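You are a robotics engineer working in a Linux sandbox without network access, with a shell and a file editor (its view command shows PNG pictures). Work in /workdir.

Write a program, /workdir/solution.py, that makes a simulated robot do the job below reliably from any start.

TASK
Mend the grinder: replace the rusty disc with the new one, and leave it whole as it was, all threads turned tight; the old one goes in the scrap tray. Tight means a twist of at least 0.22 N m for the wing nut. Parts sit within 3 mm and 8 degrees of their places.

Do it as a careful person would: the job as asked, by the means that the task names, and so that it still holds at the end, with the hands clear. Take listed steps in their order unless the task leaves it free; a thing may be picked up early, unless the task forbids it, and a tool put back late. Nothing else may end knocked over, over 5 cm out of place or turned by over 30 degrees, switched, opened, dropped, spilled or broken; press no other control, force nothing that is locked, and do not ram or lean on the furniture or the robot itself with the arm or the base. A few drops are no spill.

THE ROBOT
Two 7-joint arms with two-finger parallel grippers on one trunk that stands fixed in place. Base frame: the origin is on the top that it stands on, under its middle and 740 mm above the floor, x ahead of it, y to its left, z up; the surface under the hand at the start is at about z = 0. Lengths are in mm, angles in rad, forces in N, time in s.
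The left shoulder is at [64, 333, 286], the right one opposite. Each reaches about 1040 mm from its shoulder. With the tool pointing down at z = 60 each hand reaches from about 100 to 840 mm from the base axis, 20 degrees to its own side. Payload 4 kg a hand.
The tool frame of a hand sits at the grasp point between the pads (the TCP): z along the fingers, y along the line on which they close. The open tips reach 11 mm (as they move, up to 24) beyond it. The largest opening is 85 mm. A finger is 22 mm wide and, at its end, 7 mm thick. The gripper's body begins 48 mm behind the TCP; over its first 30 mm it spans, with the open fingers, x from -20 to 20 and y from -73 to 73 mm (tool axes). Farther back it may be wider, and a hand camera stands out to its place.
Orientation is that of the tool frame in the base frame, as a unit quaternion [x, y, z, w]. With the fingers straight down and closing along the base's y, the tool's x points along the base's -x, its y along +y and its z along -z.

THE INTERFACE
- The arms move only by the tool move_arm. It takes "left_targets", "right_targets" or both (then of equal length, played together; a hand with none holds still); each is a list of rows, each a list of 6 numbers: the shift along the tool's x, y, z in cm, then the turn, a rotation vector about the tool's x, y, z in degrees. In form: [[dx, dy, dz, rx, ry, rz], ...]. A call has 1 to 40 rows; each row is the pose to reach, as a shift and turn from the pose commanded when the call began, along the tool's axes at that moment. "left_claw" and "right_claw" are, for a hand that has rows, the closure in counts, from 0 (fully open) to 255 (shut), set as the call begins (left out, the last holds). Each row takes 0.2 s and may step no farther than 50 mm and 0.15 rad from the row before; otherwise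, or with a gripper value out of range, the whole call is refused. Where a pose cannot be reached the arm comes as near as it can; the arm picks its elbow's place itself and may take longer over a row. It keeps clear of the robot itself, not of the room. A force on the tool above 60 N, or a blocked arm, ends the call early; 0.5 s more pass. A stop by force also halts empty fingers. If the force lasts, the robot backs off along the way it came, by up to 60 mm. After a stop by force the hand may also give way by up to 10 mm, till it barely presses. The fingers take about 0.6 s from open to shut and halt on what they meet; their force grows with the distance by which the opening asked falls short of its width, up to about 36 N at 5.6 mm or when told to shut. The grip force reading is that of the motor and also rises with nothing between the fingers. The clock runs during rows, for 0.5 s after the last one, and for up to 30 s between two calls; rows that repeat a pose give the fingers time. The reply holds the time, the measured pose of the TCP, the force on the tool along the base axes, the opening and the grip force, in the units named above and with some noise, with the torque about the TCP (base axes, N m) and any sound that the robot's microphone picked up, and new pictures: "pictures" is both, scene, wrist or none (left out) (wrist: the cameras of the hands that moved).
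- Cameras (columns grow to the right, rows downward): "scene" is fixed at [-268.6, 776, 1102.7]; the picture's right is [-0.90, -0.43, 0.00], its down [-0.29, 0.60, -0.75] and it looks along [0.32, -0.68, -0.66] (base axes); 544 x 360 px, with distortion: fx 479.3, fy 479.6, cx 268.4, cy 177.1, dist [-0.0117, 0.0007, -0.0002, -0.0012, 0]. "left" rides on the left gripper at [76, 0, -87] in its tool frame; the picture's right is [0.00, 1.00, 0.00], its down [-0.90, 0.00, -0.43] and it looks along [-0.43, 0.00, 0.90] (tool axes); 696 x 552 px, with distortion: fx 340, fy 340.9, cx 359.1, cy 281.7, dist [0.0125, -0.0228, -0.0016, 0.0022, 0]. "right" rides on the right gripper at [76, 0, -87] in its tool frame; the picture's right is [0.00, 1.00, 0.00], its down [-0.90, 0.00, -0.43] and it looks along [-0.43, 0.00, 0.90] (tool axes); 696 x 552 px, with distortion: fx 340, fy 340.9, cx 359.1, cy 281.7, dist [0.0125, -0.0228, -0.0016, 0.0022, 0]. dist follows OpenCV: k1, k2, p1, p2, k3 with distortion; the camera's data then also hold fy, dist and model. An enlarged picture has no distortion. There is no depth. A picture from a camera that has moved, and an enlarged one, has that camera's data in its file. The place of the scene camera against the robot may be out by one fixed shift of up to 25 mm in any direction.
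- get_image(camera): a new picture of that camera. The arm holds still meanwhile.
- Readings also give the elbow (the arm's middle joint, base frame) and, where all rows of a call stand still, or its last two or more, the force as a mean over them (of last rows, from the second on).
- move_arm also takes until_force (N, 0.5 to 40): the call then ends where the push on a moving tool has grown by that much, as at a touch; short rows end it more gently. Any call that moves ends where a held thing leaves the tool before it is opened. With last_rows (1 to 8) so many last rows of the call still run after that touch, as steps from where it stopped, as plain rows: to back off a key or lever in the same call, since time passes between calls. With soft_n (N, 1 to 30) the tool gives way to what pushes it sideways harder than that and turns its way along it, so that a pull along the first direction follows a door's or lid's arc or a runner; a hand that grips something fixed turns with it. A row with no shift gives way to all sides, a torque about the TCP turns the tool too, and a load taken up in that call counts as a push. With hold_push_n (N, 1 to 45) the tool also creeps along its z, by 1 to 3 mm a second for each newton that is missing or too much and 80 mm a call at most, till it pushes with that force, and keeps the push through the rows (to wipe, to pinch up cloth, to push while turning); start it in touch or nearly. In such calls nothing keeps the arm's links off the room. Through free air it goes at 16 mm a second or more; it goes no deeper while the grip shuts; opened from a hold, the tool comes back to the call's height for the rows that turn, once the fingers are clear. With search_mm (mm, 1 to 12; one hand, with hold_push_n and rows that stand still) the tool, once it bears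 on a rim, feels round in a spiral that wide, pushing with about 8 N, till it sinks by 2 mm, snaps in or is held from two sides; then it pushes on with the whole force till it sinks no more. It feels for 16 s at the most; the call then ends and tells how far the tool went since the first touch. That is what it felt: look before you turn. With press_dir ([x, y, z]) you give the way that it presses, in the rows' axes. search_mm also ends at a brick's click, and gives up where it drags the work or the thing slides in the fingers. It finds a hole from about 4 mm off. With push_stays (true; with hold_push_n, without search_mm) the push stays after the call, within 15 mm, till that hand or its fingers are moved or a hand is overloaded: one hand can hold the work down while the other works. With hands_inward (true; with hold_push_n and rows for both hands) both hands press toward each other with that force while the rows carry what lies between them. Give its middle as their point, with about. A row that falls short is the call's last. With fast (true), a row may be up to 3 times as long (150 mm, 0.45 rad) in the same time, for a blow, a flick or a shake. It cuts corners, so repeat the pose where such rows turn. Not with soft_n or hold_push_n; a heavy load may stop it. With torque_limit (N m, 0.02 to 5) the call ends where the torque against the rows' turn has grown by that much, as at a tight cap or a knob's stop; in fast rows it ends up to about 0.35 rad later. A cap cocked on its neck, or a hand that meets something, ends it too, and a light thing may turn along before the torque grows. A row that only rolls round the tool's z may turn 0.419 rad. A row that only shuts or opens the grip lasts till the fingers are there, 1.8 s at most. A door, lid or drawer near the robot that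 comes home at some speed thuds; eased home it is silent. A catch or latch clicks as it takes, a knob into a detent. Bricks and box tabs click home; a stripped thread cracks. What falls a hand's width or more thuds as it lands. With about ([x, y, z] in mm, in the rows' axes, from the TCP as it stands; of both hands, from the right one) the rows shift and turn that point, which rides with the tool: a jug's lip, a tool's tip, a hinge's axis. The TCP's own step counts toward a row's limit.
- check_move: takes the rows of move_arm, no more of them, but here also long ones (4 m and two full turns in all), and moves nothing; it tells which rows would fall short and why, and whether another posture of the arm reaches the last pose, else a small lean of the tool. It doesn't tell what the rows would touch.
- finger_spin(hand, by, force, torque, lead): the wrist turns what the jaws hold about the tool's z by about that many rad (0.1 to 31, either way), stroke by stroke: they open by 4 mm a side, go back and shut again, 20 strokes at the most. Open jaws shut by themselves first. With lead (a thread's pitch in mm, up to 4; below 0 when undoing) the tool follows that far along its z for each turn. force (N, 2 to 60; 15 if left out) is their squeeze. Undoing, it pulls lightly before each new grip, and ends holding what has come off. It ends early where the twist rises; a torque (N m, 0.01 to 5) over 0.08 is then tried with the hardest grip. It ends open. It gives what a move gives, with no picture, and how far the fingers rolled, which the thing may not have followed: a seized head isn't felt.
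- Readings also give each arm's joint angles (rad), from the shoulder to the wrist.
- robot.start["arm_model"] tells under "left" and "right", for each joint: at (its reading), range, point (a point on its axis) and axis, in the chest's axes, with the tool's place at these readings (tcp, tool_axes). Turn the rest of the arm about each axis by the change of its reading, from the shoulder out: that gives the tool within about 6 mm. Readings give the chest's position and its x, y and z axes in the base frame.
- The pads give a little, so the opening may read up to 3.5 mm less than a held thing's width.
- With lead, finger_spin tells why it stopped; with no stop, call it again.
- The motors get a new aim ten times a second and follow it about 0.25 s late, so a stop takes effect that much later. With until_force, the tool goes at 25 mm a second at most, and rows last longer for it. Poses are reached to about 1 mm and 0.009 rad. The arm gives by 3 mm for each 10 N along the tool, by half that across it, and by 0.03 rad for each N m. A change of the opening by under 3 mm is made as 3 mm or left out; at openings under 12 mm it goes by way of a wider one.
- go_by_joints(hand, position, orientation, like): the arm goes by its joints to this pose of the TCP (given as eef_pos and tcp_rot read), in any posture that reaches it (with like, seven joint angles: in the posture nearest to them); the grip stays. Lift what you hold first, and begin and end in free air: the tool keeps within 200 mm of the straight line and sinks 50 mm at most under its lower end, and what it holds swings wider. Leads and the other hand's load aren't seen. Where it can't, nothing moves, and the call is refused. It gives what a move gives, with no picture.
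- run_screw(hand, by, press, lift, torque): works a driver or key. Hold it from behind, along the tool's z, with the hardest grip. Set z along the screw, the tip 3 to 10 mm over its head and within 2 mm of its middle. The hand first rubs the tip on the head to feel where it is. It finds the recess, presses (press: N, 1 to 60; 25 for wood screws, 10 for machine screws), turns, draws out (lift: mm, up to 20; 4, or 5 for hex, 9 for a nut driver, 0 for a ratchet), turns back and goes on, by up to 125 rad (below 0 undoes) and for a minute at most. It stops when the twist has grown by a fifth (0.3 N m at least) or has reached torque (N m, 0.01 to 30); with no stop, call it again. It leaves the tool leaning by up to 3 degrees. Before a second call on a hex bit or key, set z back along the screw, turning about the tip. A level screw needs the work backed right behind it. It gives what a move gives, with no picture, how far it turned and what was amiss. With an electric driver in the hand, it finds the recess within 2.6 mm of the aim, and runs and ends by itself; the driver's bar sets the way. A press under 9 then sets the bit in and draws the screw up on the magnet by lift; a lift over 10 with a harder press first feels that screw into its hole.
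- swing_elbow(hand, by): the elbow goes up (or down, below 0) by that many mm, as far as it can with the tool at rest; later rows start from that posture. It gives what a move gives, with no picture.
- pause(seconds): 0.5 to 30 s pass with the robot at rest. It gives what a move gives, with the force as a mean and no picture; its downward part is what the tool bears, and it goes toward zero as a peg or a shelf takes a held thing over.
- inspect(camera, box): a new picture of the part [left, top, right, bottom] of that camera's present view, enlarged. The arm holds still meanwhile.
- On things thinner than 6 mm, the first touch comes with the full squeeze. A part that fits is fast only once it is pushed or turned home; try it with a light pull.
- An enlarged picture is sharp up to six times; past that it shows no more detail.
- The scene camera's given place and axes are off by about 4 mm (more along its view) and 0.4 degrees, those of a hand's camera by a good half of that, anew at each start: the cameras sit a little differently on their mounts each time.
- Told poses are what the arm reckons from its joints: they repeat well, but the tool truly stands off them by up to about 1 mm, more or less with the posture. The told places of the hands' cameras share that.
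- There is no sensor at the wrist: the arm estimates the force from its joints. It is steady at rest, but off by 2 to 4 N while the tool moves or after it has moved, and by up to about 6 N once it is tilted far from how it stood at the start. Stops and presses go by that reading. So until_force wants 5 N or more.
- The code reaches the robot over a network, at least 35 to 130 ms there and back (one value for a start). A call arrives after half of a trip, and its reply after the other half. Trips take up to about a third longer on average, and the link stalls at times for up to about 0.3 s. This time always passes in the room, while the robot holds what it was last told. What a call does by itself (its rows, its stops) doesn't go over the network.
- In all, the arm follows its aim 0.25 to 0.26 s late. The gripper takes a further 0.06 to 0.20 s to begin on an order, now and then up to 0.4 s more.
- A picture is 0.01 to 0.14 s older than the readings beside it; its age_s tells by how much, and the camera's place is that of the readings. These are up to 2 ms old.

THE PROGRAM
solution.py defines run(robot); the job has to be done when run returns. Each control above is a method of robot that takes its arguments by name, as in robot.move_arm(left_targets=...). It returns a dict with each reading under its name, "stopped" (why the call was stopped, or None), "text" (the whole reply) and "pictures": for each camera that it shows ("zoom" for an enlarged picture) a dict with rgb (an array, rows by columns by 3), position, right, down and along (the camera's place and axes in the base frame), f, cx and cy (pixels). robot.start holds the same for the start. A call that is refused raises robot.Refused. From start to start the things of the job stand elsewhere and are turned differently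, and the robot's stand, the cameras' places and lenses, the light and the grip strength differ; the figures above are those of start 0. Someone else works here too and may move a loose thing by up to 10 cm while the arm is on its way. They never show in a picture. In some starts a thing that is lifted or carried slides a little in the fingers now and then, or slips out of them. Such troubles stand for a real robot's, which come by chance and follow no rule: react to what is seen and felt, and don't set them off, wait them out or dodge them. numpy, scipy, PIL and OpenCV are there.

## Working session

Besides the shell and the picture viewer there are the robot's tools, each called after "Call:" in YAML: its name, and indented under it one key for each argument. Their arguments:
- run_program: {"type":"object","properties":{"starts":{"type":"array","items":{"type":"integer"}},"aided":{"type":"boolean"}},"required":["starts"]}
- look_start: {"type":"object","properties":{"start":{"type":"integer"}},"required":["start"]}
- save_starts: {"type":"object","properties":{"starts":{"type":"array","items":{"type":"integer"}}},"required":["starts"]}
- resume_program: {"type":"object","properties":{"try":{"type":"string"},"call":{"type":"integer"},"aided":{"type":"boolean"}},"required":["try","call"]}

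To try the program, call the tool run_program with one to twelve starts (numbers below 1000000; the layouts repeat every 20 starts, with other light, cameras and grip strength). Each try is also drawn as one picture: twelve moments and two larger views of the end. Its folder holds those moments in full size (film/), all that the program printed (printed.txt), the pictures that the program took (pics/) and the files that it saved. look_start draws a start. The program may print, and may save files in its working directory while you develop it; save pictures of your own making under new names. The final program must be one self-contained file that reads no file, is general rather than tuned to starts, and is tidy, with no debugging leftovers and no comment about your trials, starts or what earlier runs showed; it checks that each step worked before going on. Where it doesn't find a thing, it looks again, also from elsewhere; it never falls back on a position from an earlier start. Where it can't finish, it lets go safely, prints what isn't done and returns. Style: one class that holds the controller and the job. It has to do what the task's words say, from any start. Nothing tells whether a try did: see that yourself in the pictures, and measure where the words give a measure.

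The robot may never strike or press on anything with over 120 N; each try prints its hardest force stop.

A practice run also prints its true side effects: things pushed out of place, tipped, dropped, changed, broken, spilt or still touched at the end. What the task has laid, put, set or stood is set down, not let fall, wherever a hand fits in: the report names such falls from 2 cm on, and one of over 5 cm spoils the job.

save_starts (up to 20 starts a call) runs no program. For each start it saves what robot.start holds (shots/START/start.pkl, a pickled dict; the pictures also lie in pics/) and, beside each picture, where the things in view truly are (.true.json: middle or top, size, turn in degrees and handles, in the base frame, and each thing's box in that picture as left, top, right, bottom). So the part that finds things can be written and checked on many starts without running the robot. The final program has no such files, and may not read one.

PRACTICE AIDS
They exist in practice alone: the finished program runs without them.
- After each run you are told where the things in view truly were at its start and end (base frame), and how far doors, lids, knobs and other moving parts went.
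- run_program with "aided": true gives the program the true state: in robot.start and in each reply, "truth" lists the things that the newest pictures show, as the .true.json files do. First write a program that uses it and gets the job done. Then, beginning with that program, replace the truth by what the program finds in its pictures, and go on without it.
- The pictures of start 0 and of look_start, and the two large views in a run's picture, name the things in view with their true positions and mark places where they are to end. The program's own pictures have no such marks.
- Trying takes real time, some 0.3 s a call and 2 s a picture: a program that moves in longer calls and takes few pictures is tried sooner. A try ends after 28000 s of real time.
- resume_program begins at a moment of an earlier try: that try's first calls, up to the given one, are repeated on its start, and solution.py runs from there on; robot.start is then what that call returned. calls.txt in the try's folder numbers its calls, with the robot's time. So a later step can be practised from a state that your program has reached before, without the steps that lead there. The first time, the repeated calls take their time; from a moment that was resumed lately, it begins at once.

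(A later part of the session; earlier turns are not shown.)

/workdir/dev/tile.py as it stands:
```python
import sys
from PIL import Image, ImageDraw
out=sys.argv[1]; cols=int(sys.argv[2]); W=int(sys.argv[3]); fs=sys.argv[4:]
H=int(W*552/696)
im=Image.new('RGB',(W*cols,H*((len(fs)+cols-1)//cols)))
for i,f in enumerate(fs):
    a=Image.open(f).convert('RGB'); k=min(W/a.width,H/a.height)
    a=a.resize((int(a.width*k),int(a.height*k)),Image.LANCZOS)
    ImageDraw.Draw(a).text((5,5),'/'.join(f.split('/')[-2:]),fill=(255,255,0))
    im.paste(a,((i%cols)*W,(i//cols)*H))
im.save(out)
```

View /workdir/runs/034_start204/pics/196_right.png

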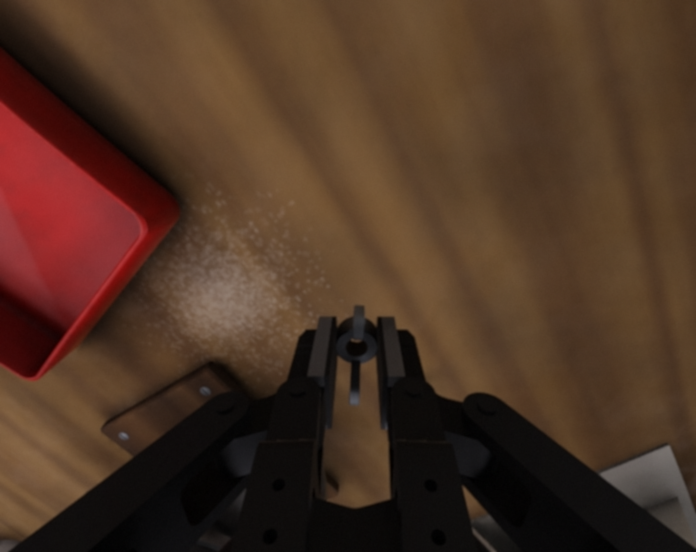

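View /workdir/runs/034_start205/pics/190_right.png

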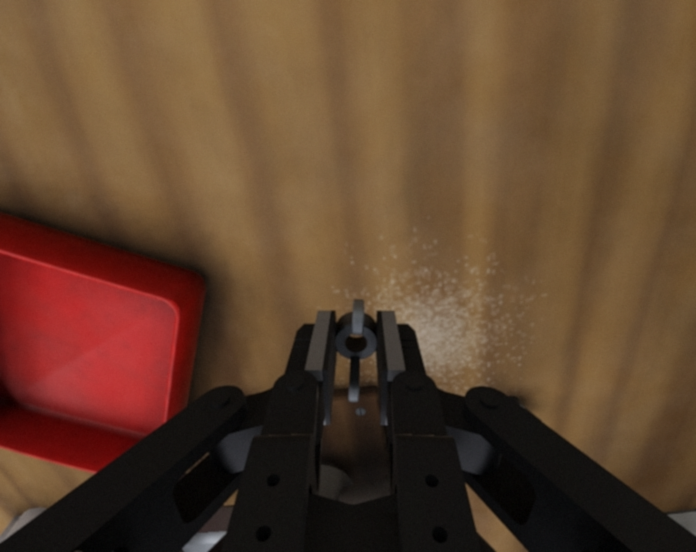

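```bash
cd /workdir && cat src/f_job.py
```

```text
    # ------------------------------------------------------------ taking and setting down

    def sunk(self, pose, opening):
        """How far the hand would have to rise from this pose to keep off the floors."""
        corners = np.vstack(hand_shape(opening)["bodies"])
        points = moved(pose, corners)
        return max(0.0, np.max(self.floor_level(points) + 0.4 + 0.07 * np.maximum(0, corners[:, 2]) - points[:, 2]))

    def landing(self, part, grasp, width):
        """(cost, pose at the origin) for the best way to leave a part that is held so on the bench.

        Hand and part share the lean between them; from a small lean the part rights itself.
        Failing that, it is laid so that the next hold can stand it up.
        """
        def off(pose, rest):
            one, other = (np.r_[np.abs(frame[2, :2]), frame[2, 2]] for frame in (pose, rest))
            return np.degrees(np.arccos(np.clip(one @ other, -1, 1)))

        hand, heart = np.linalg.inv(grasp), part["marks"][0][1].mean(axis=0)
        options, best = [], (1000.0, None)
        for axis in headings(0, bearing((0, 0), hand[:3, 2]) + 90):
            for roll in range(-180, 180, 5):
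                pose = axis @ pose_at(roll=roll) @ axis.T
                if tilt_of(pose @ hand) < MOST_LEAN:
                    astray = min(25, *(off(pose, rest) for rest in part["rests"][1:3]))
                    unrest = roll ** 2 / 15 if abs(roll) < 36 else 350 + astray ** 2 / 2
                    options.append((tilt_of(pose @ hand) ** 2 / 40 + unrest, pose))
        for cost, pose in sorted(options, key=first_of):
            if cost < best[0]:
                pose = grounded(part["shape"], pose)
                drop = max(self.sunk(shifted(pose @ hand, x=FAR), round(width + more)) for more in (0, LET_GO))
                cost += 8 * drop + 2 * abs(moved(pose, heart)[2] - heart[2])
                if drop < 7 and cost < best[0]:
                    best = cost, shifted(pose, z=drop)
        return best

    @staticmethod
    def gripped(hold, grasp):
        """How a part that lies so between the open fingers comes to lie once they shut."""
        x, y, z = moved(grasp, hold["point"])
        return pose_at(x, 0, z, roll=hold["skew"]) @ shifted(grasp, -x, -y, -z)

    def ways_to_hold(self, part, straight):
        """(cost, hand poses, hold, opening) for the straight or the other holds that there is room for."""
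        ways, itself = [], [(part["shape"], part["pose"])]
        for hold in part["holds"]:
            width, ideal = hold["width"], part["pose"] @ hold["pose"]
            if hold["straight"] != straight or tilt_of(ideal) > MOST_LEAN:
                continue
            for opening in sorted({opening_for(width), round(width + 22), round(width + 12)}, reverse=True):
                raised = max(self.sunk(ideal, round(width)), self.sunk(ideal, opening))
                pose = shifted(ideal, z=raised)
                along, across, height = moved(np.linalg.inv(pose) @ part["pose"], hold["point"])
                if (abs(along) > 9 or abs(across) > 4 or height + tip_reach(width) < 2.5
                        or gap_between(hand_shape(opening), pose, itself, 2) < 1):
                    continue
                poses = [backed(pose, by) for by in (0, 25, 50, HOVER)]
                poses += [shifted(poses[-1], z=by) for by in (40, 80)]
                room = self.room(hand_shape(opening), poses, part)
                if room > 2.5:
                    cost = tilt_of(pose) ** 2 / 40 + 8 * max(0, 12 - room) + 6 * raised
                    if not straight:
                        grasp = self.gripped(hold, np.linalg.inv(pose) @ part["pose"])
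                        cost += 200 + self.landing(part, grasp, width)[0]
                    ways.append((cost, [poses[3], pose], hold, opening))
                    break
        return ways

    def approach(self, part, goal):
        """Bring the hand that lies best for the part and its goal near it. Returns the way to hold it."""
        found, point = [], (goal @ part["holds"][0]["pose"])[:3, 3]
        self.draw_map()
        for straight in (True, False):
            ways = self.ways_to_hold(part, straight)
            for hand in self.hands_for([part["pose"][:2, 3], goal[:2, 3]]):
                way = self.choose(hand, ways, limit=30)
                if way:
                    ends = [self.twisted(hand, point, twist) for twist in (-120, -60, 0, 60, 120)]
                    stranded = straight and not self.choose(hand, [(0.0, [backed(end, HOVER), end]) for end in ends])
                    found.append((way[0] + 250 * stranded, hand, way))
                    if found[-1][0] < min(map(first_of, ways)) + 100:
                        break
            if found:
                break
        else:
            if not part["mounted"]:
                self.sweep(part)
            raise RuntimeError(f"neither hand gets hold of the {part['name']} where it lies")
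        _, self.hand, (_, poses, hold, opening) = min(found, key=first_of)
        self.make_room(self.hand, poses)
        self.travel(poses[0], opening)
        return poses[-1], hold

    def ways_to_sweep(self, part):
        """(cost, hand poses, shift) for the ways in which shut fingers can push a part toward open bench."""
        def part_passes(shift):
            return self.passes(part, shifted(pose, *shift + [0, 0, 2]))

        def hand_passes(place):
            return not self.sunk(place, SHUT) and self.room(hand, [place, backed(place, 45)], part) > 2.5

        shape, pose, hand = part["shape"], part["pose"], hand_shape(SHUT)
        middle, points = moved(pose, part["marks"][0][1]).mean(axis=0), moved(pose, shape["points"])
        bare = (self.skyline() < 15) & (self.margins > 40)
        for post in self.posts:
            bare &= distances(self.ground, post) > 90
        openness, ways = CELL * ndimage.distance_transform_edt(bare), []
        for way in ring(1, 0, sides=16):
            shifts = list(itertools.takewhile(part_passes, np.outer(range(30, 106, 15), way)))
            rear = middle * [1, 1, 0] + way * (np.min((points - middle) @ way) - 16)
            for turn, lean in itertools.product(headings(*range(0, 360, 30)), (0, 25, 45, 58)) if shifts else ():
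                start = backed(shifted(turn @ pose_at(pitch=lean), *rear), tip_reach(SHUT))
                start = shifted(start, z=self.sunk(start, SHUT) + 1)
                if (lowest(hand, start) < points[:, 2].max() - 5 and hand_passes(start)
                        and gap_between(hand, start, [(shape, pose)], 2) > 1):
                    ends = list(itertools.takewhile(hand_passes, (shifted(start, *shift) for shift in shifts)))
                    if ends and hand_passes(backed(start, HOVER)):
                        shift = shifts[len(ends) - 1]
                        gain = (min(90, self.on_map(openness, middle + shift)) + 6 * len(ends)
                                + 0.6 * min(350, distances(self.posts, (middle + shift)[:2]).min()))
                        ways.append((lean - 4 * gain, [backed(start, HOVER), start, ends[-1]], shift))
        return ways

    def sweep(self, part):
        """Push a part that no hold fits out of its nook, gently; it has to be looked for afterwards."""
        part["lost"] = True
        ways = self.ways_to_sweep(part)
        for hand in self.hands_for([part["pose"][:2, 3]]):
            way = self.choose(hand, ways, limit=30)
            if way:
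                self.hand, (hover, start, end) = hand, way[1]
                self.travel(hover, SHUT)
                self.flops.append(start)
                if self.feel(start, 8) < 3.5:
                    self.feel(end, 10)
                    part["pose"] = shifted(part["pose"], *way[2])
                return

    def miss(self, part):
        """Give up on a step because a part is not as it should be; it has to be looked for."""
        part["lost"], part["mounted"], part["tight"] = True, False, False
        raise RuntimeError(f"the {part['name']} is not where it should be")

    def pick(self, part, goal):
        """Close a hand on a part and lift it clear."""
        target, hold = self.approach(part, goal)
        before = part["pose"]
        if part["mounted"]:
            self.sight_grinder(before, part["radius"] + 10)
        elif not self.sight(part):
            self.miss(part)
        if apart(before, part["pose"]) > 2 or angle_between(before, part["pose"]) > 5:
            target, hold = self.approach(part, goal)
            before = part["pose"]
        self.settle(backed(part["pose"] @ np.linalg.inv(before) @ target, 30))
        shape, others = part["shape"], self.obstacles(part)
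        view = self.close_up(moved(part["pose"], shape["points"]))
        part["pose"] = self.fit([view], shape, part["pose"], (1.5, 1.5, 0.2, 0.1, 0.1, 2), 3, others)
        if self.support([view], shape, part["pose"], others, 0.5) < 0.4:
            self.miss(part)
        target = part["pose"] @ np.linalg.inv(before) @ target
        self.settle(backed(target, 30))
        self.flops.append(target)
        if self.feel(target, 10) > 3.5:
            self.miss(part)
        self.settle(target)
        self.close_on(part, hold["width"], 3 if hold["straight"] else 4 + abs(hold["skew"]) / 2)
        loose = not part["mounted"]
        self.held, part["mounted"], part["straight"] = part, False, hold["straight"]
        part["grasp"] = self.gripped(hold, np.linalg.inv(self.hand_pose()) @ part["pose"])
        if hold["straight"]:
            self.check_grasp((1.5, 1.0, 0.3, 0.2, 0.2, 3), 3)
        if loose:
            self.draw_aside()
        low = self.aim[self.hand]
        if self.feel(shifted(backed(low, 25), z=5), 22) > 5:
            self.feel(low, 10)
            self.miss(self.lose())
        self.flops.pop()
        if tilt_of(target) > 10:
            self.back_off(HOVER - 25)

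    def draw_aside(self):
        """Draw the held part out from under whatever would keep it from being lifted."""
        def way_up(end):
            return [backed(end, by) for by in (10, 20, 35, 55, HOVER)]

        def free(poses):
            return all(self.passes(part, pose @ part["grasp"]) for pose in poses)

        def merit(end):
            return min(8, self.room(part["shape"], way_up(end) @ part["grasp"])) - 0.1 * apart(start, end)

        part, start, hand = self.held, shifted(self.hand_pose(), z=2), hand_shape(round(self.opening()))
        if free(way_up(start)):
            return
        ends = [shifted(start, *shift) for by in (15, 30, 50, 75) for shift in ring(by, 0, sides=16)]
        for end in sorted(ends, key=merit, reverse=True):
            poses = glide(start, end, 8) + way_up(end)
            if free(poses) and self.room(hand, poses) > 2:
                self.rise(2)
                self.feel(end, 12)
                return

    def take(self, part, goal):
        """Get a part into a straight hold, by way of the bench if it lies badly."""
        for _ in range(4):
            self.pick(part, goal)
            if part["straight"]:
                return
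            self.lay_aside()
        raise RuntimeError(f"the {part['name']} does not stand up")

    def close_on(self, part, width, slack=3.0):
        self.grip(SHUT)
        if not -4.5 < self.opening() - width < slack:
            self.miss(part)

    def holding_at(self, pose):
        """The hand pose that puts the held part at this pose."""
        return pose @ np.linalg.inv(self.held["grasp"])

    def line_up(self, pose):
        """The same, with the grasp measured anew; the part must not have swung far in the fingers."""
        self.check_grasp()
        if tilt_of(np.linalg.inv(self.aim[self.hand]) @ self.holding_at(pose)) > 20:
            raise RuntimeError(f"the {self.held['name']} has turned in the fingers")
        return self.holding_at(pose)

    def sink(self, level, force):
        """Lower the held part till something bears it. True if its foot then is at this level."""
        self.lower(self.held_pose()[2, 3] - level + 4, force)
        if self.held_pose()[2, 3] > level + 2:
            self.check_grasp()
        return self.held_pose()[2, 3] <= level + 2

    def release(self, pose):
        """Open where the held part comes to rest, at about this pose, and draw the hand back."""
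        self.held["pose"], self.held["fell"], self.held = pose, False, None
        width = self.opening()
        self.grip(width + LET_GO)
        self.back_off(40)
        self.go(backed(self.aim[self.hand], HOVER - 40), opening_for(width))

    def set_down(self, pose):
        """Lower the held part onto a floor, let go once that bears it and see that it stays."""
        part = self.held
        self.feel(self.line_up(shifted(pose, z=12)), 14)
        if not part["straight"]:
            self.feel(self.holding_at(shifted(pose, z=1)), 6)
        elif not (self.sink(pose[2, 3], 6) or self.sink(pose[2, 3], 9)):
            self.shunned.append(pose[:2, 3])
            raise RuntimeError(f"something is in the way of the {part['name']}")
        rests = [pose_at(*pose[:2, 3], self.floor_level(pose[None, :3, 3])[0], yaw_of(pose)) @ turn @ rest @ turn
                 for rest in part["rests"][:3] for turn in headings(0, 180)]
        self.release(min(rests, key=lambda rest: angle_between(rest, pose)))
        if not self.sight(part):
            self.miss(part)

    def free_points(self, part):
        """Well spaced points of the bare bench for a part to wait at, with their costs."""
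        points = self.ground[::2, ::2][self.margins[::2, ::2] > 100]
        points = points[(points[:, 0] > 100) & (self.highest(self.covered, points, 30) == 0)
                        & (distances(points, self.base[self.hand]) < 700)]
        for point, distance in ([(self.posts[0], 200), (self.grinder["pose"][:2, 3], 165)]
                                + [(base, 250) for base in self.base.values()] + [(bad, 50) for bad in self.shunned]):
            points = points[distances(points, point) > distance]
        goal = (self.tray if part is self.rusty else self.grinder)["pose"][:2, 3]
        costs = (0.7 * distances(points, goal) + 0.3 * distances(points, self.aim[self.hand][:2, 3])
                 + np.maximum(0, self.highest(self.clutter, points, 120) - 70))
        next_hand = min(HANDS, key=lambda hand: self.strain(hand, [goal]))
        for hand in {self.hand, next_hand}:
            costs += 3 * np.maximum(0, distances(points, self.base[hand]) - 580)
        for thing in (self.tray, *self.parts):
            if thing is not part and not thing["mounted"] and not thing["lost"]:
                gap = distances(points, thing["pose"][:2, 3]) - thing["radius"] - part["radius"]
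                costs += 2 * np.maximum(0, 70 - gap)
        while len(points):
            point = points[costs.argmin()]
            yield costs.min(), point
            far = distances(points, point) > 45
            points, costs = points[far], costs[far]
< truncated lines 283-340 >
...each).
        """
        part = self.held
        choices = []
        for cost, seat, further in options:
            end = self.holding_at(self.grinder["pose"] @ seat)
            peek = moved(pose_at(yaw=yaw_of(end)), part["peek"])
            choices.append((cost, [shifted(end, *peek), shifted(end, z=part["peek"][2]), end, *further], seat))
        choice = self.choose(self.hand, choices)
        if choice is None:
            raise RuntimeError(f"this hand cannot fit the {part['name']}")
        _, (peek, *_), seat = choice
        self.travel(peek)
        self.sight_grinder(self.seat_of(part), max(45, part["radius"] + 35))
        pose = self.grinder["pose"] @ seat
        self.go(self.line_up(shifted(pose, z=part["peek"][2])))
        over = shifted(pose, z=top + 8 - seat[2, 3])
        self.settle(self.holding_at(over))
        if not self.check_grasp() or tilt_of(part["grasp"]) > 10:
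            raise RuntimeError(f"the {part['name']} does not lie well in the fingers")
        self.settle(self.holding_at(over))
        return pose

    def slide_on(self, level, force):
        """Lower the held part to this level, feeling for the opening if it stands on a rim."""
        if not (self.sink(level, force) or self.sink(level, force + 4)):
            self.play([self.aim[self.hand]] * 5, hold_push_n=10, search_mm=4)
            if not self.sink(level, force):
                raise RuntimeError(f"the {self.held['name']} does not go down onto its seat")

    def mount_part(self, part):
        """Put the new disc on the shaft or the bridge on the studs."""
        self.take(part, self.seat_of(part))
        options = [(150.0 * (part is self.bridge and turn > 0), part["seat"] @ pose_at(yaw=turn), [])
                   for turn in range(0, 360, part["period"])]
        pose = self.bring_over_seat(options, STUD_TOP if part is self.bridge else SHAFT_TOP)
        self.slide_on(pose[2, 3], 12)
        part["mounted"] = True
        self.release(pose)
        if not self.seated(part):
            self.miss(part)

    def seated(self, part):
        """Whether the working hand sees the disc or the bridge sit in its place."""
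        view = self.sight_grinder(self.seat_of(part), part["radius"] + 35)
        seat = self.seat_of(part)
        pose = self.fit([view], part["shape"], seat, (0.7, 0.7, 3, 2, 2, 3), 4)
        return (self.support([view], part["shape"], pose, slack=0.5) > 0.45 and tilt_of(pose) < 3
                and apart(pose, seat) < 3 and pose[2, 3] < seat[2, 3] + 2.5)

    # ------------------------------------------------------------ the wing nuts

    def stroke_ranges(self, hand, nut):
        """(cost, poses, first yaw) for the half turns in which a hand could work this nut."""
        point = self.seat_of(nut)[:3, 3] + [0, 0, NUT_GRIP]
        options = []
        for spare, middles in ((30, (0, -25, 25, -50, 50)), (0, (0, -40, 40, -75, 75))):
            for middle in middles:
                start = self.twisted(hand, point, middle - 90 - spare)
                poses = [backed(start, HOVER), start, *self.rolled(start, 180 + 2 * spare)]
                options.append((abs(middle) + 100 * (not spare), poses, yaw_of(start) + spare))
        return options

    def come_to_nut(self, nut):
        """Set the open fingers round a nut on its stud. Returns the yaw where the strokes' range begins."""
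        for hand in self.hands_for([self.seat_of(nut)[:2, 3]]):
            option = self.choose(hand, self.stroke_ranges(hand, nut))
            if option:
                break
        else:
            raise RuntimeError(f"neither hand can turn the {nut['name']}")
        self.hand, first = hand, option[2]

        def grip(height):
            return pose_at(*nut["pose"][:2, 3], nut["pose"][2, 3] + NUT_GRIP + height,
                           first + (yaw_of(nut["pose"]) - first) % 180)

        for height in (HOVER, 35):
            self.travel(grip(height), AJAR)
            if not self.sight_nut(nut):
                self.miss(nut)
        self.travel(grip(35))
        self.settle(grip(35))
        if self.feel(grip(0), 10) > 3.5:
            raise RuntimeError(f"the fingers met something over the {nut['name']}")
        return first

    def regrip(self, nut, angle):
        """Open, roll the hand by this angle round the nut and shut it again."""
        aim = self.aim[self.hand]
        start = pose_at(*nut["pose"][:2, 3], nut["pose"][2, 3] + NUT_GRIP, yaw_of(aim))
        self.follow([aim] * 4 + glide(aim, start) + self.rolled(start, angle), AJAR)
        self.close_on(nut, NUT_WIDTH)

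    def comes_off(self):
        """Try with a light pull whether the thread has let go of the gripped nut."""
        before = self.hand_pose()[2, 3]
        self.rise(3.5, step=2)
        if self.hand_pose()[2, 3] > before + 1.5:
            return True
        self.rise(-3.5)
        return False

    def unscrew(self, nut):
        """Turn a nut off its stud; it ends in the hand."""
        first, nut["tight"] = self.come_to_nut(nut), False
        self.regrip(nut, 0)
        for stroke in range(23):
            if nut["pose"][2, 3] > STUD_TOP - 5 and self.comes_off():
                self.held, nut["mounted"], nut["straight"] = nut, False, True
                nut["grasp"] = pose_at(z=-NUT_GRIP - 0.5)
                return self.rise(25, step=6)
            if stroke:
                self.regrip(nut, -180)
            angle = 90 - wrapped(yaw_of(self.aim[self.hand]) - first - 90)
            self.follow(self.rolled(self.aim[self.hand], angle))
            nut["pose"] = shifted(nut["pose"] @ pose_at(yaw=angle), z=PITCH * angle / 360)
        raise RuntimeError(f"the {nut['name']} does not come off")

    def start_nut(self, nut):
        """Set a nut on its stud and turn it till the thread holds it. Returns the strokes' first yaw."""
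        self.take(nut, self.seat_of(nut))
        options = []
        for cost, _, first in self.stroke_ranges(self.hand, nut):
            seat = nut["seat"] @ pose_at(yaw=first + 180 + yaw_of(nut["grasp"]) - yaw_of(self.grinder["pose"]))
            options.append((cost, seat, self.rolled(self.holding_at(self.grinder["pose"] @ seat), -200)))
        pose = self.bring_over_seat(options, STUD_TOP)
        first = yaw_of(self.aim[self.hand]) - 180
        self.slide_on(STUD_TOP - 3.7, 6)
        start = self.aim[self.hand]
        stop = self.play([shifted(swung(start, pose[:2, 3], -180 * share), z=-1.2 * share)
                          for share in np.arange(1, 24) / 23], torque_limit=0.6)
        if self.comes_off():
            raise RuntimeError(f"the {nut['name']} did not take the thread")
        nut["pose"] = pose_at(*pose[:2, 3], STUD_TOP - 3.5, yaw_of(self.held_pose()))
        nut["mounted"], self.held = True, None
        if stop:
            raise RuntimeError(f"the {nut['name']} turns too hard")
        return first

    def fasten(self, nut):
        """Run a nut down its stud and turn it tight."""
        first = self.come_to_nut(nut) if nut["mounted"] else self.start_nut(nut)
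        for _ in range(24):
            left = wrapped(yaw_of(self.aim[self.hand]) - first - 90) + 90
            self.regrip(nut, 180 if left < 30 else 0)
            left += 180 * (left < 30)
            stop = self.play(self.rolled(self.aim[self.hand], -left), torque_limit=0.5)
            angle = left - wrapped(yaw_of(self.aim[self.hand]) - first - 90) - 90
            nut["pose"] = pose_at(*nut["pose"][:2, 3], max(NUT_Z, nut["pose"][2, 3] - PITCH * angle / 360),
                                  yaw_of(self.aim[self.hand]))
            if stop and self.tighten(left - angle + 25):
                break
        else:
            raise RuntimeError(f"the {nut['name']} does not get tight")
        self.rise(50)
        if not self.sight_nut(nut):
            self.miss(nut)
        if nut["pose"][2, 3] > NUT_Z + 2.5:
            self.unscrew(nut)
            raise RuntimeError(f"the {nut['name']} was stuck before its seat")
        nut["tight"] = True

    def tighten(self, room):
        """Turn on in small steps. True if the twist, felt as the fingers let go, was enough."""
        def torque():
            return self.state[f"{self.hand}_torque"][2]

        for _ in range(int(room // 7)):
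            self.play(self.rolled(self.aim[self.hand], -7) * 2)
            if torque() > 0.8:
                break
        loaded = torque()
        self.grip(AJAR)
        return loaded - torque() > 0.5

    # ------------------------------------------------------------ the job

    def take_off(self, part):
        """Take a part off the grinder, or from where it is in the way, and lay it aside."""
        if part["mounted"] and part["kind"] == "nut":
            self.unscrew(part)
        else:
            self.pick(part, levelled(part["pose"]))
        self.lay_aside()

    def in_tray(self, part):
        points = moved(np.linalg.inv(self.tray["pose"]) @ part["pose"], part["marks"][0][1])
        return not part["lost"] and bool(np.all(np.abs(points) < (84, 74, 45)))

    def scrap(self, disc):
        """Set the old disc down in the tray, also where it has fallen in and a hand can get at it."""
        disc["fell"] = False
        if self.in_tray(disc) and not self.ways_to_hold(disc, True):
            return
        self.take(disc, self.tray["pose"])
        for _ in range(4):
            before, options = self.tray["pose"], []
            for aside in [np.zeros(3), *block((-24, 24), (-14, 14), (0,))]:
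                place = moved(before, aside)
                for twist in range(-150, 151, 30):
                    pose = pose_at(*place[:2], TRAY_FLOOR, yaw_of(self.twisted(self.hand, place, twist) @ disc["grasp"]))
                    end = self.holding_at(pose)
                    options.append((100.0 * aside.any(), [end @ pose_at(x=45, z=HOVER), backed(end, HOVER), end], pose))
            option = self.choose(self.hand, options, limit=40)
            if option is None:
                raise RuntimeError("this hand does not reach the tray")
            self.travel(option[1][0])
            if not self.sight(self.tray):
                self.search(self.tray)
            elif apart(before, self.tray["pose"]) < 25:
                pose = shifted(option[2], *(self.tray["pose"] - before)[:2, 3])
                self.go(backed(self.holding_at(pose), HOVER))
                self.set_down(pose)
                if self.in_tray(disc):
                    return
                break
        raise RuntimeError("the rusty disc is not in the tray")

    def find(self, part):
        """Look for a part that is not where it should be; it may have knocked the tray or dropped onto its seat."""
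        near_tray = apart(part["pose"], self.tray["pose"]) < 300
        if near_tray and part["kind"] != "nut" and self.eye_on(self.tray, self.tray["pose"]):
            self.sight(self.tray)
        self.search(part)
        seat, pose = self.seat_of(part), part["pose"]
        above, askew = (STUD_TOP - NUT_Z, 10) if part["kind"] == "nut" else (2.5, 4)
        if apart(pose, seat) < 3.5 and tilt_of(pose) < askew and -3 < pose[2, 3] - seat[2, 3] < above:
            part["mounted"] = True
            self.place_grinder(self.grinder["pose"])

    def withdraw(self):
        """Draw the working hand back from its work, opening it unless it carries a part."""
        if self.hand:
            if not self.held:
                self.play([self.aim[self.hand]], min(OPEN, self.opening() + LET_GO))
            if self.aim[self.hand][2, 3] < 240:
                self.feel(backed(self.aim[self.hand], 60), 22)
        for hand in HANDS:
            if tilt_of(self.aim[hand]) > 25 and not self.held:
                self.straighten(hand)

    def free_hand(self):
        self.withdraw()
        if self.held:
            self.unwind(self.hand)
            self.lay_aside()

    def let_go(self):
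        """End with the hands clear; what cannot be laid aside is lowered till something bears it."""
        with contextlib.suppress(RuntimeError, self.robot.Refused):
            self.free_hand()
        with contextlib.suppress(RuntimeError, self.robot.Refused):
            if self.held:
                self.lower(self.held_pose()[2, 3] + 20, 9)
                self.lose()
                self.withdraw()

    def work_left(self):
        """The steps, as (words, method, part), that the present state of the parts still calls for."""
        steps = [("scrap", self.scrap, self.rusty)] * (self.rusty["fell"] or not self.in_tray(self.rusty))
        steps += [("fit", self.mount_part, part) for part in (self.new, self.bridge) if not part["mounted"]]
        return steps + [("tighten", self.fasten, nut) for nut in self.nuts if not nut["tight"]]

    def next_step(self):
        """What is missing comes first, then what lies in the way, then opening the grinder, then the rest."""
        for part in self.parts:
            if part["lost"]:
                return self.find, part
        strays = [part for part in self.parts if not part["mounted"] and (
            topmost(part["shape"], part["pose"]) > 62 or self.in_tray(part) and part is not self.rusty)]
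        handy = [part for part in strays if self.ways_to_hold(part, True) or self.ways_to_hold(part, False)]
        steps = [step[1:] for step in self.work_left()]
        if len(handy) < len(strays) or not self.new["mounted"]:
            steps[:0] = [(self.take_off, part) for part in (*self.nuts, self.bridge) if part["mounted"]]
        return next(((self.take_off, part) for part in handy if part is not steps[0][1]), steps[0])

    def attempt(self, step, *arguments):
        """Do a step. After a mishap it says what went wrong, frees the hand and returns False."""
        try:
            if self.held:
                self.free_hand()
            step(*arguments)
            return True
        except (RuntimeError, self.robot.Refused) as trouble:
            print(f"Trouble: {trouble}.")
            self.troubles.append(str(trouble))
        with contextlib.suppress(RuntimeError, self.robot.Refused):
            self.free_hand()
        return False

    def hopeless(self):
        """Whether the last mishaps were all the same one."""
        return self.troubles[-PATIENCE:] == self.troubles[-1:] * PATIENCE != []

    def run(self):
        left = ["find the things, and so the whole job"]
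        try:
            if self.attempt(self.survey) or self.attempt(self.survey):
                for _ in range(MOST_STEPS):
                    left = [f"{words} the {part['name']}" for words, _, part in self.work_left()]
                    if not left or self.hopeless():
                        break
                    self.attempt(*self.next_step())
        except LookupError as trouble:
            print(f"Trouble: {trouble}.")
        self.let_go()
        print(f"Not done: {'; '.join(left)}." if left else "The grinder is mended.")


def run(robot):
    GrinderMender(robot).run()
```

```bash
cd /workdir && cat runs/034_start204/printed.txt; ls runs/034_start204/pics | grep png | tr '\n' ' '; grep -n "shows\|free spot\|lay_aside\|spot" runs/034_start204/log.txt | head -60
```

```text
Trouble: there is no free spot for the bridge.
The grinder is mended.
t 933.3 calls 472 real 1200
000_left.png 000_right.png 000_scene.png 001_left.png 002_right.png 003_left.png 004_right.png 007_left.png 011_left.png 014_right.png 018_right.png 028_zoom.png 030_zoom.png 102_zoom.png 110_right.png 112_zoom.png 119_zoom.png 122_zoom.png 124_zoom.png 187_zoom.png 196_right.png 198_zoom.png 204_zoom.png 208_zoom.png 212_zoom.png 217_zoom.png 219_zoom.png 222_right.png 223_zoom.png 226_right.png 227_zoom.png 231_right.png 232_zoom.png 235_right.png 236_zoom.png 239_right.png 240_zoom.png 243_right.png 245_zoom.png 248_right.png 249_zoom.png 252_right.png 254_zoom.png 261_zoom.png 271_zoom.png 275_zoom.png 284_zoom.png 288_zoom.png 289_right.png 290_zoom.png 292_zoom.png 298_zoom.png 303_zoom.png 306_zoom.png 312_zoom.png 316_zoom.png 317_zoom.png 323_zoom.png 330_zoom.png 334_zoom.png 339_zoom.png 344_zoom.png 349_zoom.png 350_zoom.png 356_zoom.png 362_zoom.png 366_zoom.png 370_zoom.png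 379_zoom.png 383_zoom.png 384_zoom.png 388_zoom.png 394_zoom.png 396_zoom.png 446_zoom.png 450_zoom.png 454_zoom.png 460_zoom.png 464_zoom.png 465_zoom.png 469_zoom.png 521_zoom.png 6:      #16 spot grinder 0.43 (290.8 -62.9 0.2 | r-0.1 p-0.0 y134.5)
7:      #16 spot grinder 0.53 (288.8 -63.8 0.4 | r0.0 p-0.1 y134.8)
8:      #16 spot grinder 0.54 (289.7 -64.2 0.1 | r0.0 p0.1 y135.1)
9:      #16 spot grinder 0.33 (290.8 -64.7 0.2 | r-0.1 p-0.0 y134.9)
10:      #16 spot grinder 0.68 (290.9 -63.1 0.1 | r-0.2 p-0.0 y135.0)
11:      #16 spot grinder 0.54 (290.5 -65.9 0.2 | r-0.1 p-0.0 y135.0)
12:      #16 spot new disc 0.67 (334.6 -234.3 -1.4 | r0.2 p-0.1 y13.5)
13:      #16 spot new disc 0.76 (333.5 -233.9 -1.3 | r0.0 p0.0 y12.4)
14:      #16 spot new disc 0.11 (-147.6 424.5 27.9 | r180.0 p-0.0 y2.0)
15:      #16 spot new disc 0.68 (334.7 -236.2 -0.6 | r-0.0 p0.0 y10.0)
16:      #16 spot new disc 0.76 (335.0 -233.9 -1.2 | r0.0 p-0.0 y11.9)
17:      #16 spot new disc 0.77 (333.8 -235.6 -1.2 | r0.0 p-0.0 y12.1)
18:      #16 spot scrap tray 0.00 None
19:      #16 spot scrap tray 0.33 (141.3 137.4 0.1 | r-0.0 p0.2 y147.0)
20:      #16 spot scrap tray 0.46 (142.6 132.5 0.3 | r0.1 p0.0 y147.1)
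21:      #16 spot scrap tray 0.49 (142.6 131.3 -1.2 | r0.1 p0.0 y147.3)
22:      #16 spot scrap tray 0.00 None
23:      #16 spot scrap tray 0.43 (145.6 130.2 0.2 | r-0.3 p-0.1 y146.6)
100:lay_aside t196.0 #78
196:lay_aside t373.0 #152
239:lay_aside t409.0 #182
264:!! lay_aside: there is no free spot for the bridge
265:!! take_off: there is no free spot for the bridge
268:lay_aside t434.6 #207
324:      #250 spot scrap tray 0.63 (142.7 133.0 -0.3 | r0.0 p-0.2 y147.1)
```

```bash
cd /workdir && sed -n 280,345p src/f_job.py; grep -n "def shows" -A32 src/*.py; sed -n 236,300p runs/034_start204/log.txt | cut -c1-170
```

```text
            yield costs.min(), point
            far = distances(points, point) > 45
            points, costs = points[far], costs[far]

    def unhandiness(self, pose, heights):
        """The cost of leaving a part on its side at this pose, where a leaning hand has to take it next."""
        heading = bearing((0, 0), pose[:2, 2])
        hand = pose_at(*pose[:2, 3], 25, heading) @ pose_at(pitch=45)
        room = min(self.room(hand_shape(AJAR), [hand]), self.arm_room(self.hand, hand, heights))
        return 400 * (room < 5) + 150 * abs(np.cos(np.radians(heading - bearing(self.base[self.hand], pose[:2, 3]))))

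    def free_places(self, part):
        """(cost, hand poses, part pose) for the ways to leave the held part on the bench."""
        rest = self.landing(part, part["grasp"], self.opening())[1]
        if rest is None:
            raise RuntimeError(f"the {part['name']} does not lie well in the fingers")
        grip, shape = self.holding_at(rest), hand_shape(round(self.opening() + LET_GO))
        leaning = max(tilt_of(rest), tilt_of(grip)) > 12
        options, places, heights = [], 0, self.skyline()
        for cost, point in self.free_points(part):
            before = len(options)
            for twist in range(-135, 136, 30 if leaning else 45):
                pose = pose_at(*point, 0, yaw_of(self.twisted(self.hand, (*point, 0), twist)) - yaw_of(grip)) @ rest
                end = self.holding_at(pose)
                if (self.highest(self.covered, moved(pose, part["shape"]["points"][::40]), 15).any()
                        or self.arm_room(self.hand, end, heights) < 5):
                    continue
                room = min(self.room(part["shape"], [pose]), self.room(shape, [end, backed(end, HOVER)]))
                if room > 12:
                    lookout = pose_at(*end[:2, 3], end[2, 3] + HOVER + 40 * leaning, yaw_of(end))
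                    unhandy = self.unhandiness(pose, heights) if tilt_of(rest) > 36 else 0
                    options.append((cost + 6 * (30 - room) + unhandy, [lookout, backed(end, HOVER), end], pose))
            places += len(options) > before
            if places > 5 + 6 * leaning:
                break
        return options

    def lay_aside(self):
        """Leave the held part on a free spot of the bench, upright if the hold allows it."""
        part = self.held
        for _ in range(6):
            self.check_grasp()
            option = self.choose(self.hand, self.free_places(part), limit=30)
            if option is None:
                break
            _, (lookout, hover, _), pose = option
            self.travel(lookout)
            spot = (moved(pose, part["shape"]["points"][::40])[:, None] + ring(12, 0, sides=6)) * [1, 1, 0]
            bare, shown = self.shows(self.look(), "wood", spot)
            if np.sum(shown & ~bare) <= 0.05 * shown.sum():
                self.travel(hover)
                return self.set_down(pose)
            self.shunned.append(pose[:2, 3])
        raise RuntimeError(f"there is no free spot for the {part['name']}")

    # ------------------------------------------------------------ fitting

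    def bring_over_seat(self, options, top):
        """Carry the held part to just over what it has to slide onto, all measured anew.

        options are (cost, the part's pose on the grinder, further hand poses to be in reach).
        """
        part = self.held
        choices = []
        for cost, seat, further in options:
            end = self.holding_at(self.grinder["pose"] @ seat)
src/e_find.py:87:    def shows(self, view, colour, points):
src/e_find.py-88-        return self.read(view, view["colours"][colour], points)
src/e_find.py-89-
src/e_find.py-90-    # ------------------------------------------------------------ the map of the bench
src/e_find.py-91-
src/e_find.py-92-    def carve(self, view):
src/e_find.py-93-        """Space is free wherever a picture shows bench behind it or, higher up, floor or tray."""
src/e_find.py-94-        for layer, z in enumerate(LAYERS):
src/e_find.py-95-            bare, inside = self.shows(view, "bench" if z < 90 else "low",
src/e_find.py-96-                                      np.dstack([self.ground, np.full(CELLS, z)]))
src/e_find.py-97-            self.seen[..., layer] |= inside
src/e_find.py-98-            self.free[..., layer] |= bare
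src/e_find.py-99-        self.draw_map()
src/e_find.py-100-
src/e_find.py-101-    def draw_map(self):
src/e_find.py-102-        """How high the unknown things stand, where nothing hangs over the bench, how far its edges are.
src/e_find.py-103-
src/e_find.py-104-        What seems to stand low beside a known thing is taken for a stain.
src/e_find.py-105-        """
src/e_find.py-106-        known = [(post, 120) for post in self.posts]
src/e_find.py-107-        known += [(thing["pose"][:2, 3], thing["radius"] + 20) for thing in (self.grinder, self.tray, *self.parts)
src/e_find.py-108-                  if thing["pose"] is not None and not thing["lost"]]
src/e_find.py-109-        self.clutter = np.where(self.free.any(axis=2), LAYERS[self.free.argmax(axis=2)] - LAYERS[0], 1000.0)
src/e_find.py-110-        for point, radius in known:
src/e_find.py-111-            distance = distances(self.ground, point)
src/e_find.py-112-            self.clutter[(distance < radius) | (distance < 110) & (self.clutter < 110)] = 0
src/e_find.py-113-        tall = ndimage.binary_opening((self.clutter > 100) & self.seen[..., 0], iterations=2)
src/e_find.py-114-        roofed = ndimage.binary_opening(np.any(self.seen & ~self.free, axis=2))
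src/e_find.py-115-        self.covered = ~self.free[..., 0] | roofed & ndimage.binary_dilation(tall, iterations=12)
src/e_find.py-116-        bench = np.zeros(CELLS, np.uint8)
src/e_find.py-117-        bare = np.vstack([np.argwhere(ndimage.binary_opening(self.free[..., 0], iterations=2)),
src/e_find.py-118-                          *(self.cells_of(ring(60, 0, *post)) for post in self.posts)])
src/e_find.py-119-        cv2.fillConvexPoly(bench, cv2.convexHull(bare[:, ::-1].astype(np.int32)), 1)
      #181 support 0.88 at (-0.3 0.2 -50.5 | r0.5 p0.0 y0.3)
      held at True (290.1 -63.3 129.3 | r0.2 p0.2 y-44.9) grasp (-0.3 0.2 -50.5 | r0.5 p0.0 y0.3)
   #182 t409.0 r 15 {'until_force': 22} (290.3 -63.4 209.6 | r-0.3 p0.1 y-45.3) F[-0.1, -0.1, -4.1] Tz-0.02 o7.7 j7 1.23 j3 -0.8  el[184, -305, 687] 
lay_aside t409.0 #182
check_grasp t409.0 #182
      #183 support 0.91 at (-0.2 0.2 -50.5 | r0.5 p0.0 y0.3)
      held at True (290.0 -63.2 159.1 | r0.2 p0.1 y-45.0) grasp (-0.2 0.2 -50.5 | r0.5 p0.0 y0.3)
   #185 t415.4 r 24  (539.2 -261.4 135.5 | r0.1 p-0.1 y143.3) F[-0.2, 0.6, -4.8] Tz-0.03 o7.7 j7 -0.73 j3 0.1  el[291, -290, 635] 
check_grasp t415.4 #186
      #187 support 0.89 at (-0.4 0.3 -50.4 | r0.5 p0.1 y0.3)
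      held at True (539.2 -261.9 85.1 | r0.6 p-0.0 y143.6) grasp (-0.4 0.3 -50.4 | r0.5 p0.1 y0.3)
   #189 t418.3 r 6  (518.5 -320.4 135.9 | r0.1 p-0.2 y-179.1) F[-0.1, 1.3, -4.9] Tz0.01 o7.7 j7 -0.06 j3 -0.1  el[278, -344, 645] 
check_grasp t418.3 #190
      #191 support 0.92 at (-0.3 0.2 -50.4 | r0.4 p0.0 y0.2)
      held at True (518.6 -320.7 85.5 | r0.5 p-0.2 y-178.9) grasp (-0.3 0.2 -50.4 | r0.4 p0.0 y0.2)
   #193 t420.9 r 4  (478.3 -380.3 135.5 | r0.2 p-0.1 y173.3) F[0.0, -0.7, -4.0] Tz-0.06 o7.7 j7 -0.03 j3 -0.0  el[250, -365, 660] 
check_grasp t420.9 #194
      #195 support 0.92 at (-0.3 0.2 -50.5 | r0.2 p0.0 y0.2)
      held at True (478.5 -380.7 85.0 | r0.4 p-0.1 y173.5) grasp (-0.3 0.2 -50.5 | r0.2 p0.0 y0.2)
   #197 t423.6 r 4  (438.6 -420.8 136.0 | r0.2 p-0.1 y166.4) F[-0.1, -1.8, -4.6] Tz0.03 o7.7 j7 -0.01 j3 -0.0  el[224, -376, 671] 
check_grasp t423.6 #198
      #199 support 0.91 at (-0.3 0.2 -50.5 | r0.2 p-0.0 y0.2)
      held at True (438.8 -421.2 85.5 | r0.4 p-0.1 y166.6) grasp (-0.3 0.2 -50.5 | r0.2 p-0.0 y0.2)
   #201 t426.4 r 4  (378.6 -439.9 136.3 | r0.2 p-0.1 y161.0) F[-0.1, 0.5, -4.9] Tz0.09 o7.7 j7 0.01 j3 0.0  el[185, -376, 685] 
check_grasp t426.4 #202
      #203 support 0.91 at (-0.3 0.2 -50.5 | r0.1 p-0.0 y0.2)
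      held at True (378.7 -440.4 85.8 | r0.4 p-0.1 y161.2) grasp (-0.3 0.2 -50.5 | r0.1 p-0.0 y0.2)
   #205 t429.0 r 4  (318.1 -440.0 136.3 | r0.1 p-0.1 y156.7) F[0.3, 0.0, -4.6] Tz0.11 o7.7 j7 0.02 j3 0.1  el[143, -367, 697] 
!! lay_aside: there is no free spot for the bridge
!! take_off: there is no free spot for the bridge
withdraw t429.0 #206
   #207 t434.6 r 24 {'until_force': 22} (318.3 -439.6 196.9 | r0.2 p-0.1 y156.8) F[-1.0, 0.4, -5.6] Tz0.0 o7.7 j7 0.00 j3 0.1  el[93, -348, 705] 
lay_aside t434.6 #207
check_grasp t434.6 #207
      #208 support 0.88 at (-0.3 0.2 -50.5 | r0.1 p-0.0 y0.2)
      held at True (318.4 -440.0 146.4 | r0.3 p-0.1 y157.0) grasp (-0.3 0.2 -50.5 | r0.1 p-0.0 y0.2)
   #210 t437.2 r 4  (317.9 -500.1 136.4 | r0.2 p-0.2 y146.6) F[-0.6, 1.1, -5.0] Tz-0.07 o7.7 j7 0.06 j3 0.1  el[158, -386, 691] 
check_grasp t437.2 #211
      #212 support 0.89 at (-0.3 0.2 -50.6 | r0.1 p-0.0 y0.2)
      held at True (317.8 -500.5 85.8 | r0.3 p-0.2 y146.8) grasp (-0.3 0.2 -50.6 | r0.1 p-0.0 y0.2)
   #214 t439.9 r 4  (378.4 -499.8 137.1 | r0.0 p0.0 y151.8) F[-0.6, -0.2, -4.9] Tz-0.02 o7.7 j7 0.05 j3 0.1  el[194, -395, 679] 
   #216 t440.9 r 1  (378.3 -499.9 137.2 | r-0.0 p0.1 y151.8) F[-0.6, -0.2, -4.8] Tz-0.02 o7.7 j7 0.05 j3 0.1  el[194, -395, 679] 
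set_down t440.9 #216 (380.0 -500.0 0.0 | r0.0 p0.0 y152.2)
check_grasp t440.9 #216
      #217 support 0.90 at (-0.3 0.2 -50.5 | r0.1 p-0.0 y0.2)
      held at True (378.6 -500.2 86.7 | r0.1 p0.1 y151.9) grasp (-0.3 0.2 -50.5 | r0.1 p-0.0 y0.2)
   #218 t446.5 r 24 {'until_force': 14} (377.2 -500.1 63.6 | r0.0 p0.0 y151.8) F[-0.2, 1.1, -4.3] Tz-0.01 o7.7 j7 0.08 j3 0.1  el[249, -424, 650] 
sink t446.5 #218  
   #219 t449.1 r 9 {'until_force': 6} (377.3 -500.1 49.6 | r0.0 p0.0 y151.8) F[-0.4, -0.9, -4.9] Tz0.11 o7.7 j7 0.09 j3 0.1  el[260, -430, 642] stopped in row 9 (right ha
release t449.1 #219 (380.0 -500.0 0.0 | r0.0 p0.0 y152.2)
   #220 t450.3 r 1 {'right_claw': 190} (377.7 -500.3 49.7 | r0.0 p0.0 y151.8) F[0.0, -1.3, -1.8] Tz0.11 o21.1 j7 0.09 j3 0.1  el[260, -430, 642] 
   #221 t451.3 r 2  (377.1 -500.2 90.3 | r-0.0 p0.1 y151.8) F[-0.4, -0.4, -0.2] Tz0.02 o21.1 j7 0.07 j3 0.1  el[228, -413, 663] 
   #222 t452.6 r 1 {'right_claw': 90} (378.0 -500.1 135.1 | r-0.0 p0.1 y151.8) F[-0.4, -1.3, -2.5] Tz0.01 o55.2 j7 0.06 j3 0.1  el[195, -396, 679] 
sight t452.6 #222 bridge
      #223 support 0.91 at (377.9 -501.2 -1.0 | r0.1 p0.0 y151.8)
      truth new disc [334.0, -234.0, 14.0] y-76.0 t0 [0.0, 28.0]; pressure bridge [378.0, -501.0, 23.0] y152.0 t0 [0.0, 46.0]; wing nut [361.0, 140.0, 11.0] y-80.0 t0 [0.
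scrap t452.6 #223 rusty disc
take t452.6 #223 rusty disc (142.6 131.3 -1.2 | r0.1 p0.0 y147.3)
pick t452.6 #223 rusty disc (142.6 131.3 -1.2 | r0.1 p0.0 y147.3)
approach t452.6 #223 rusty disc (142.6 131.3 -1.2 | r0.1 p0.0 y147.3)
   #226 t454.9 l 3  (114.6 491.8 479.3 | r0.2 p-0.4 y-47.4) F[0.0, -1.0, -2.3] Tz0.02 o85.1 j7 -1.58 j3 0.5  el[-109, 302, 670] 
   #227 t456.3 l 3  (62.7 547.6 478.9 | r-0.0 p-0.4 y-25.1) F[0.5, -2.4, -1.7] Tz-0.03 o85.1 j7 -1.64 j3 0.7  el[-88, 294, 678] 
   #228 t457.6 l 3  (11.7 603.4 479.1 | r0.0 p-0.5 y-3.0) F[1.6, -0.4, -1.3] Tz0.01 o85.1 j7 -1.67 j3 1.1  el[-41, 308, 694] 
   #229 t458.8 l 3  (-21.7 639.8 478.7 | r-0.0 p-0.5 y11.7) F[1.7, -2.7, -1.0] Tz0.08 o85.1 j7 -1.74 j3 1.5  el[-19, 338, 699] 
   #230 t460.0 l 0 {'hand': 'left', 'by': 100} (-22.1 640.6 478.7 | r-0.0 p-0.3 y11.6) F[1.3, -3.2, -1.6] Tz0.04 o85.1 j7 -1.60 j3 1.7 swing_elbow el[23, 340, 705] left h
```

```bash
cd /workdir && python dev/tile.py /tmp/t.png 4 400 runs/034_start204/pics/{222,226,231,235,239,243,248,252}_right.png
```

```text
(no output)
```

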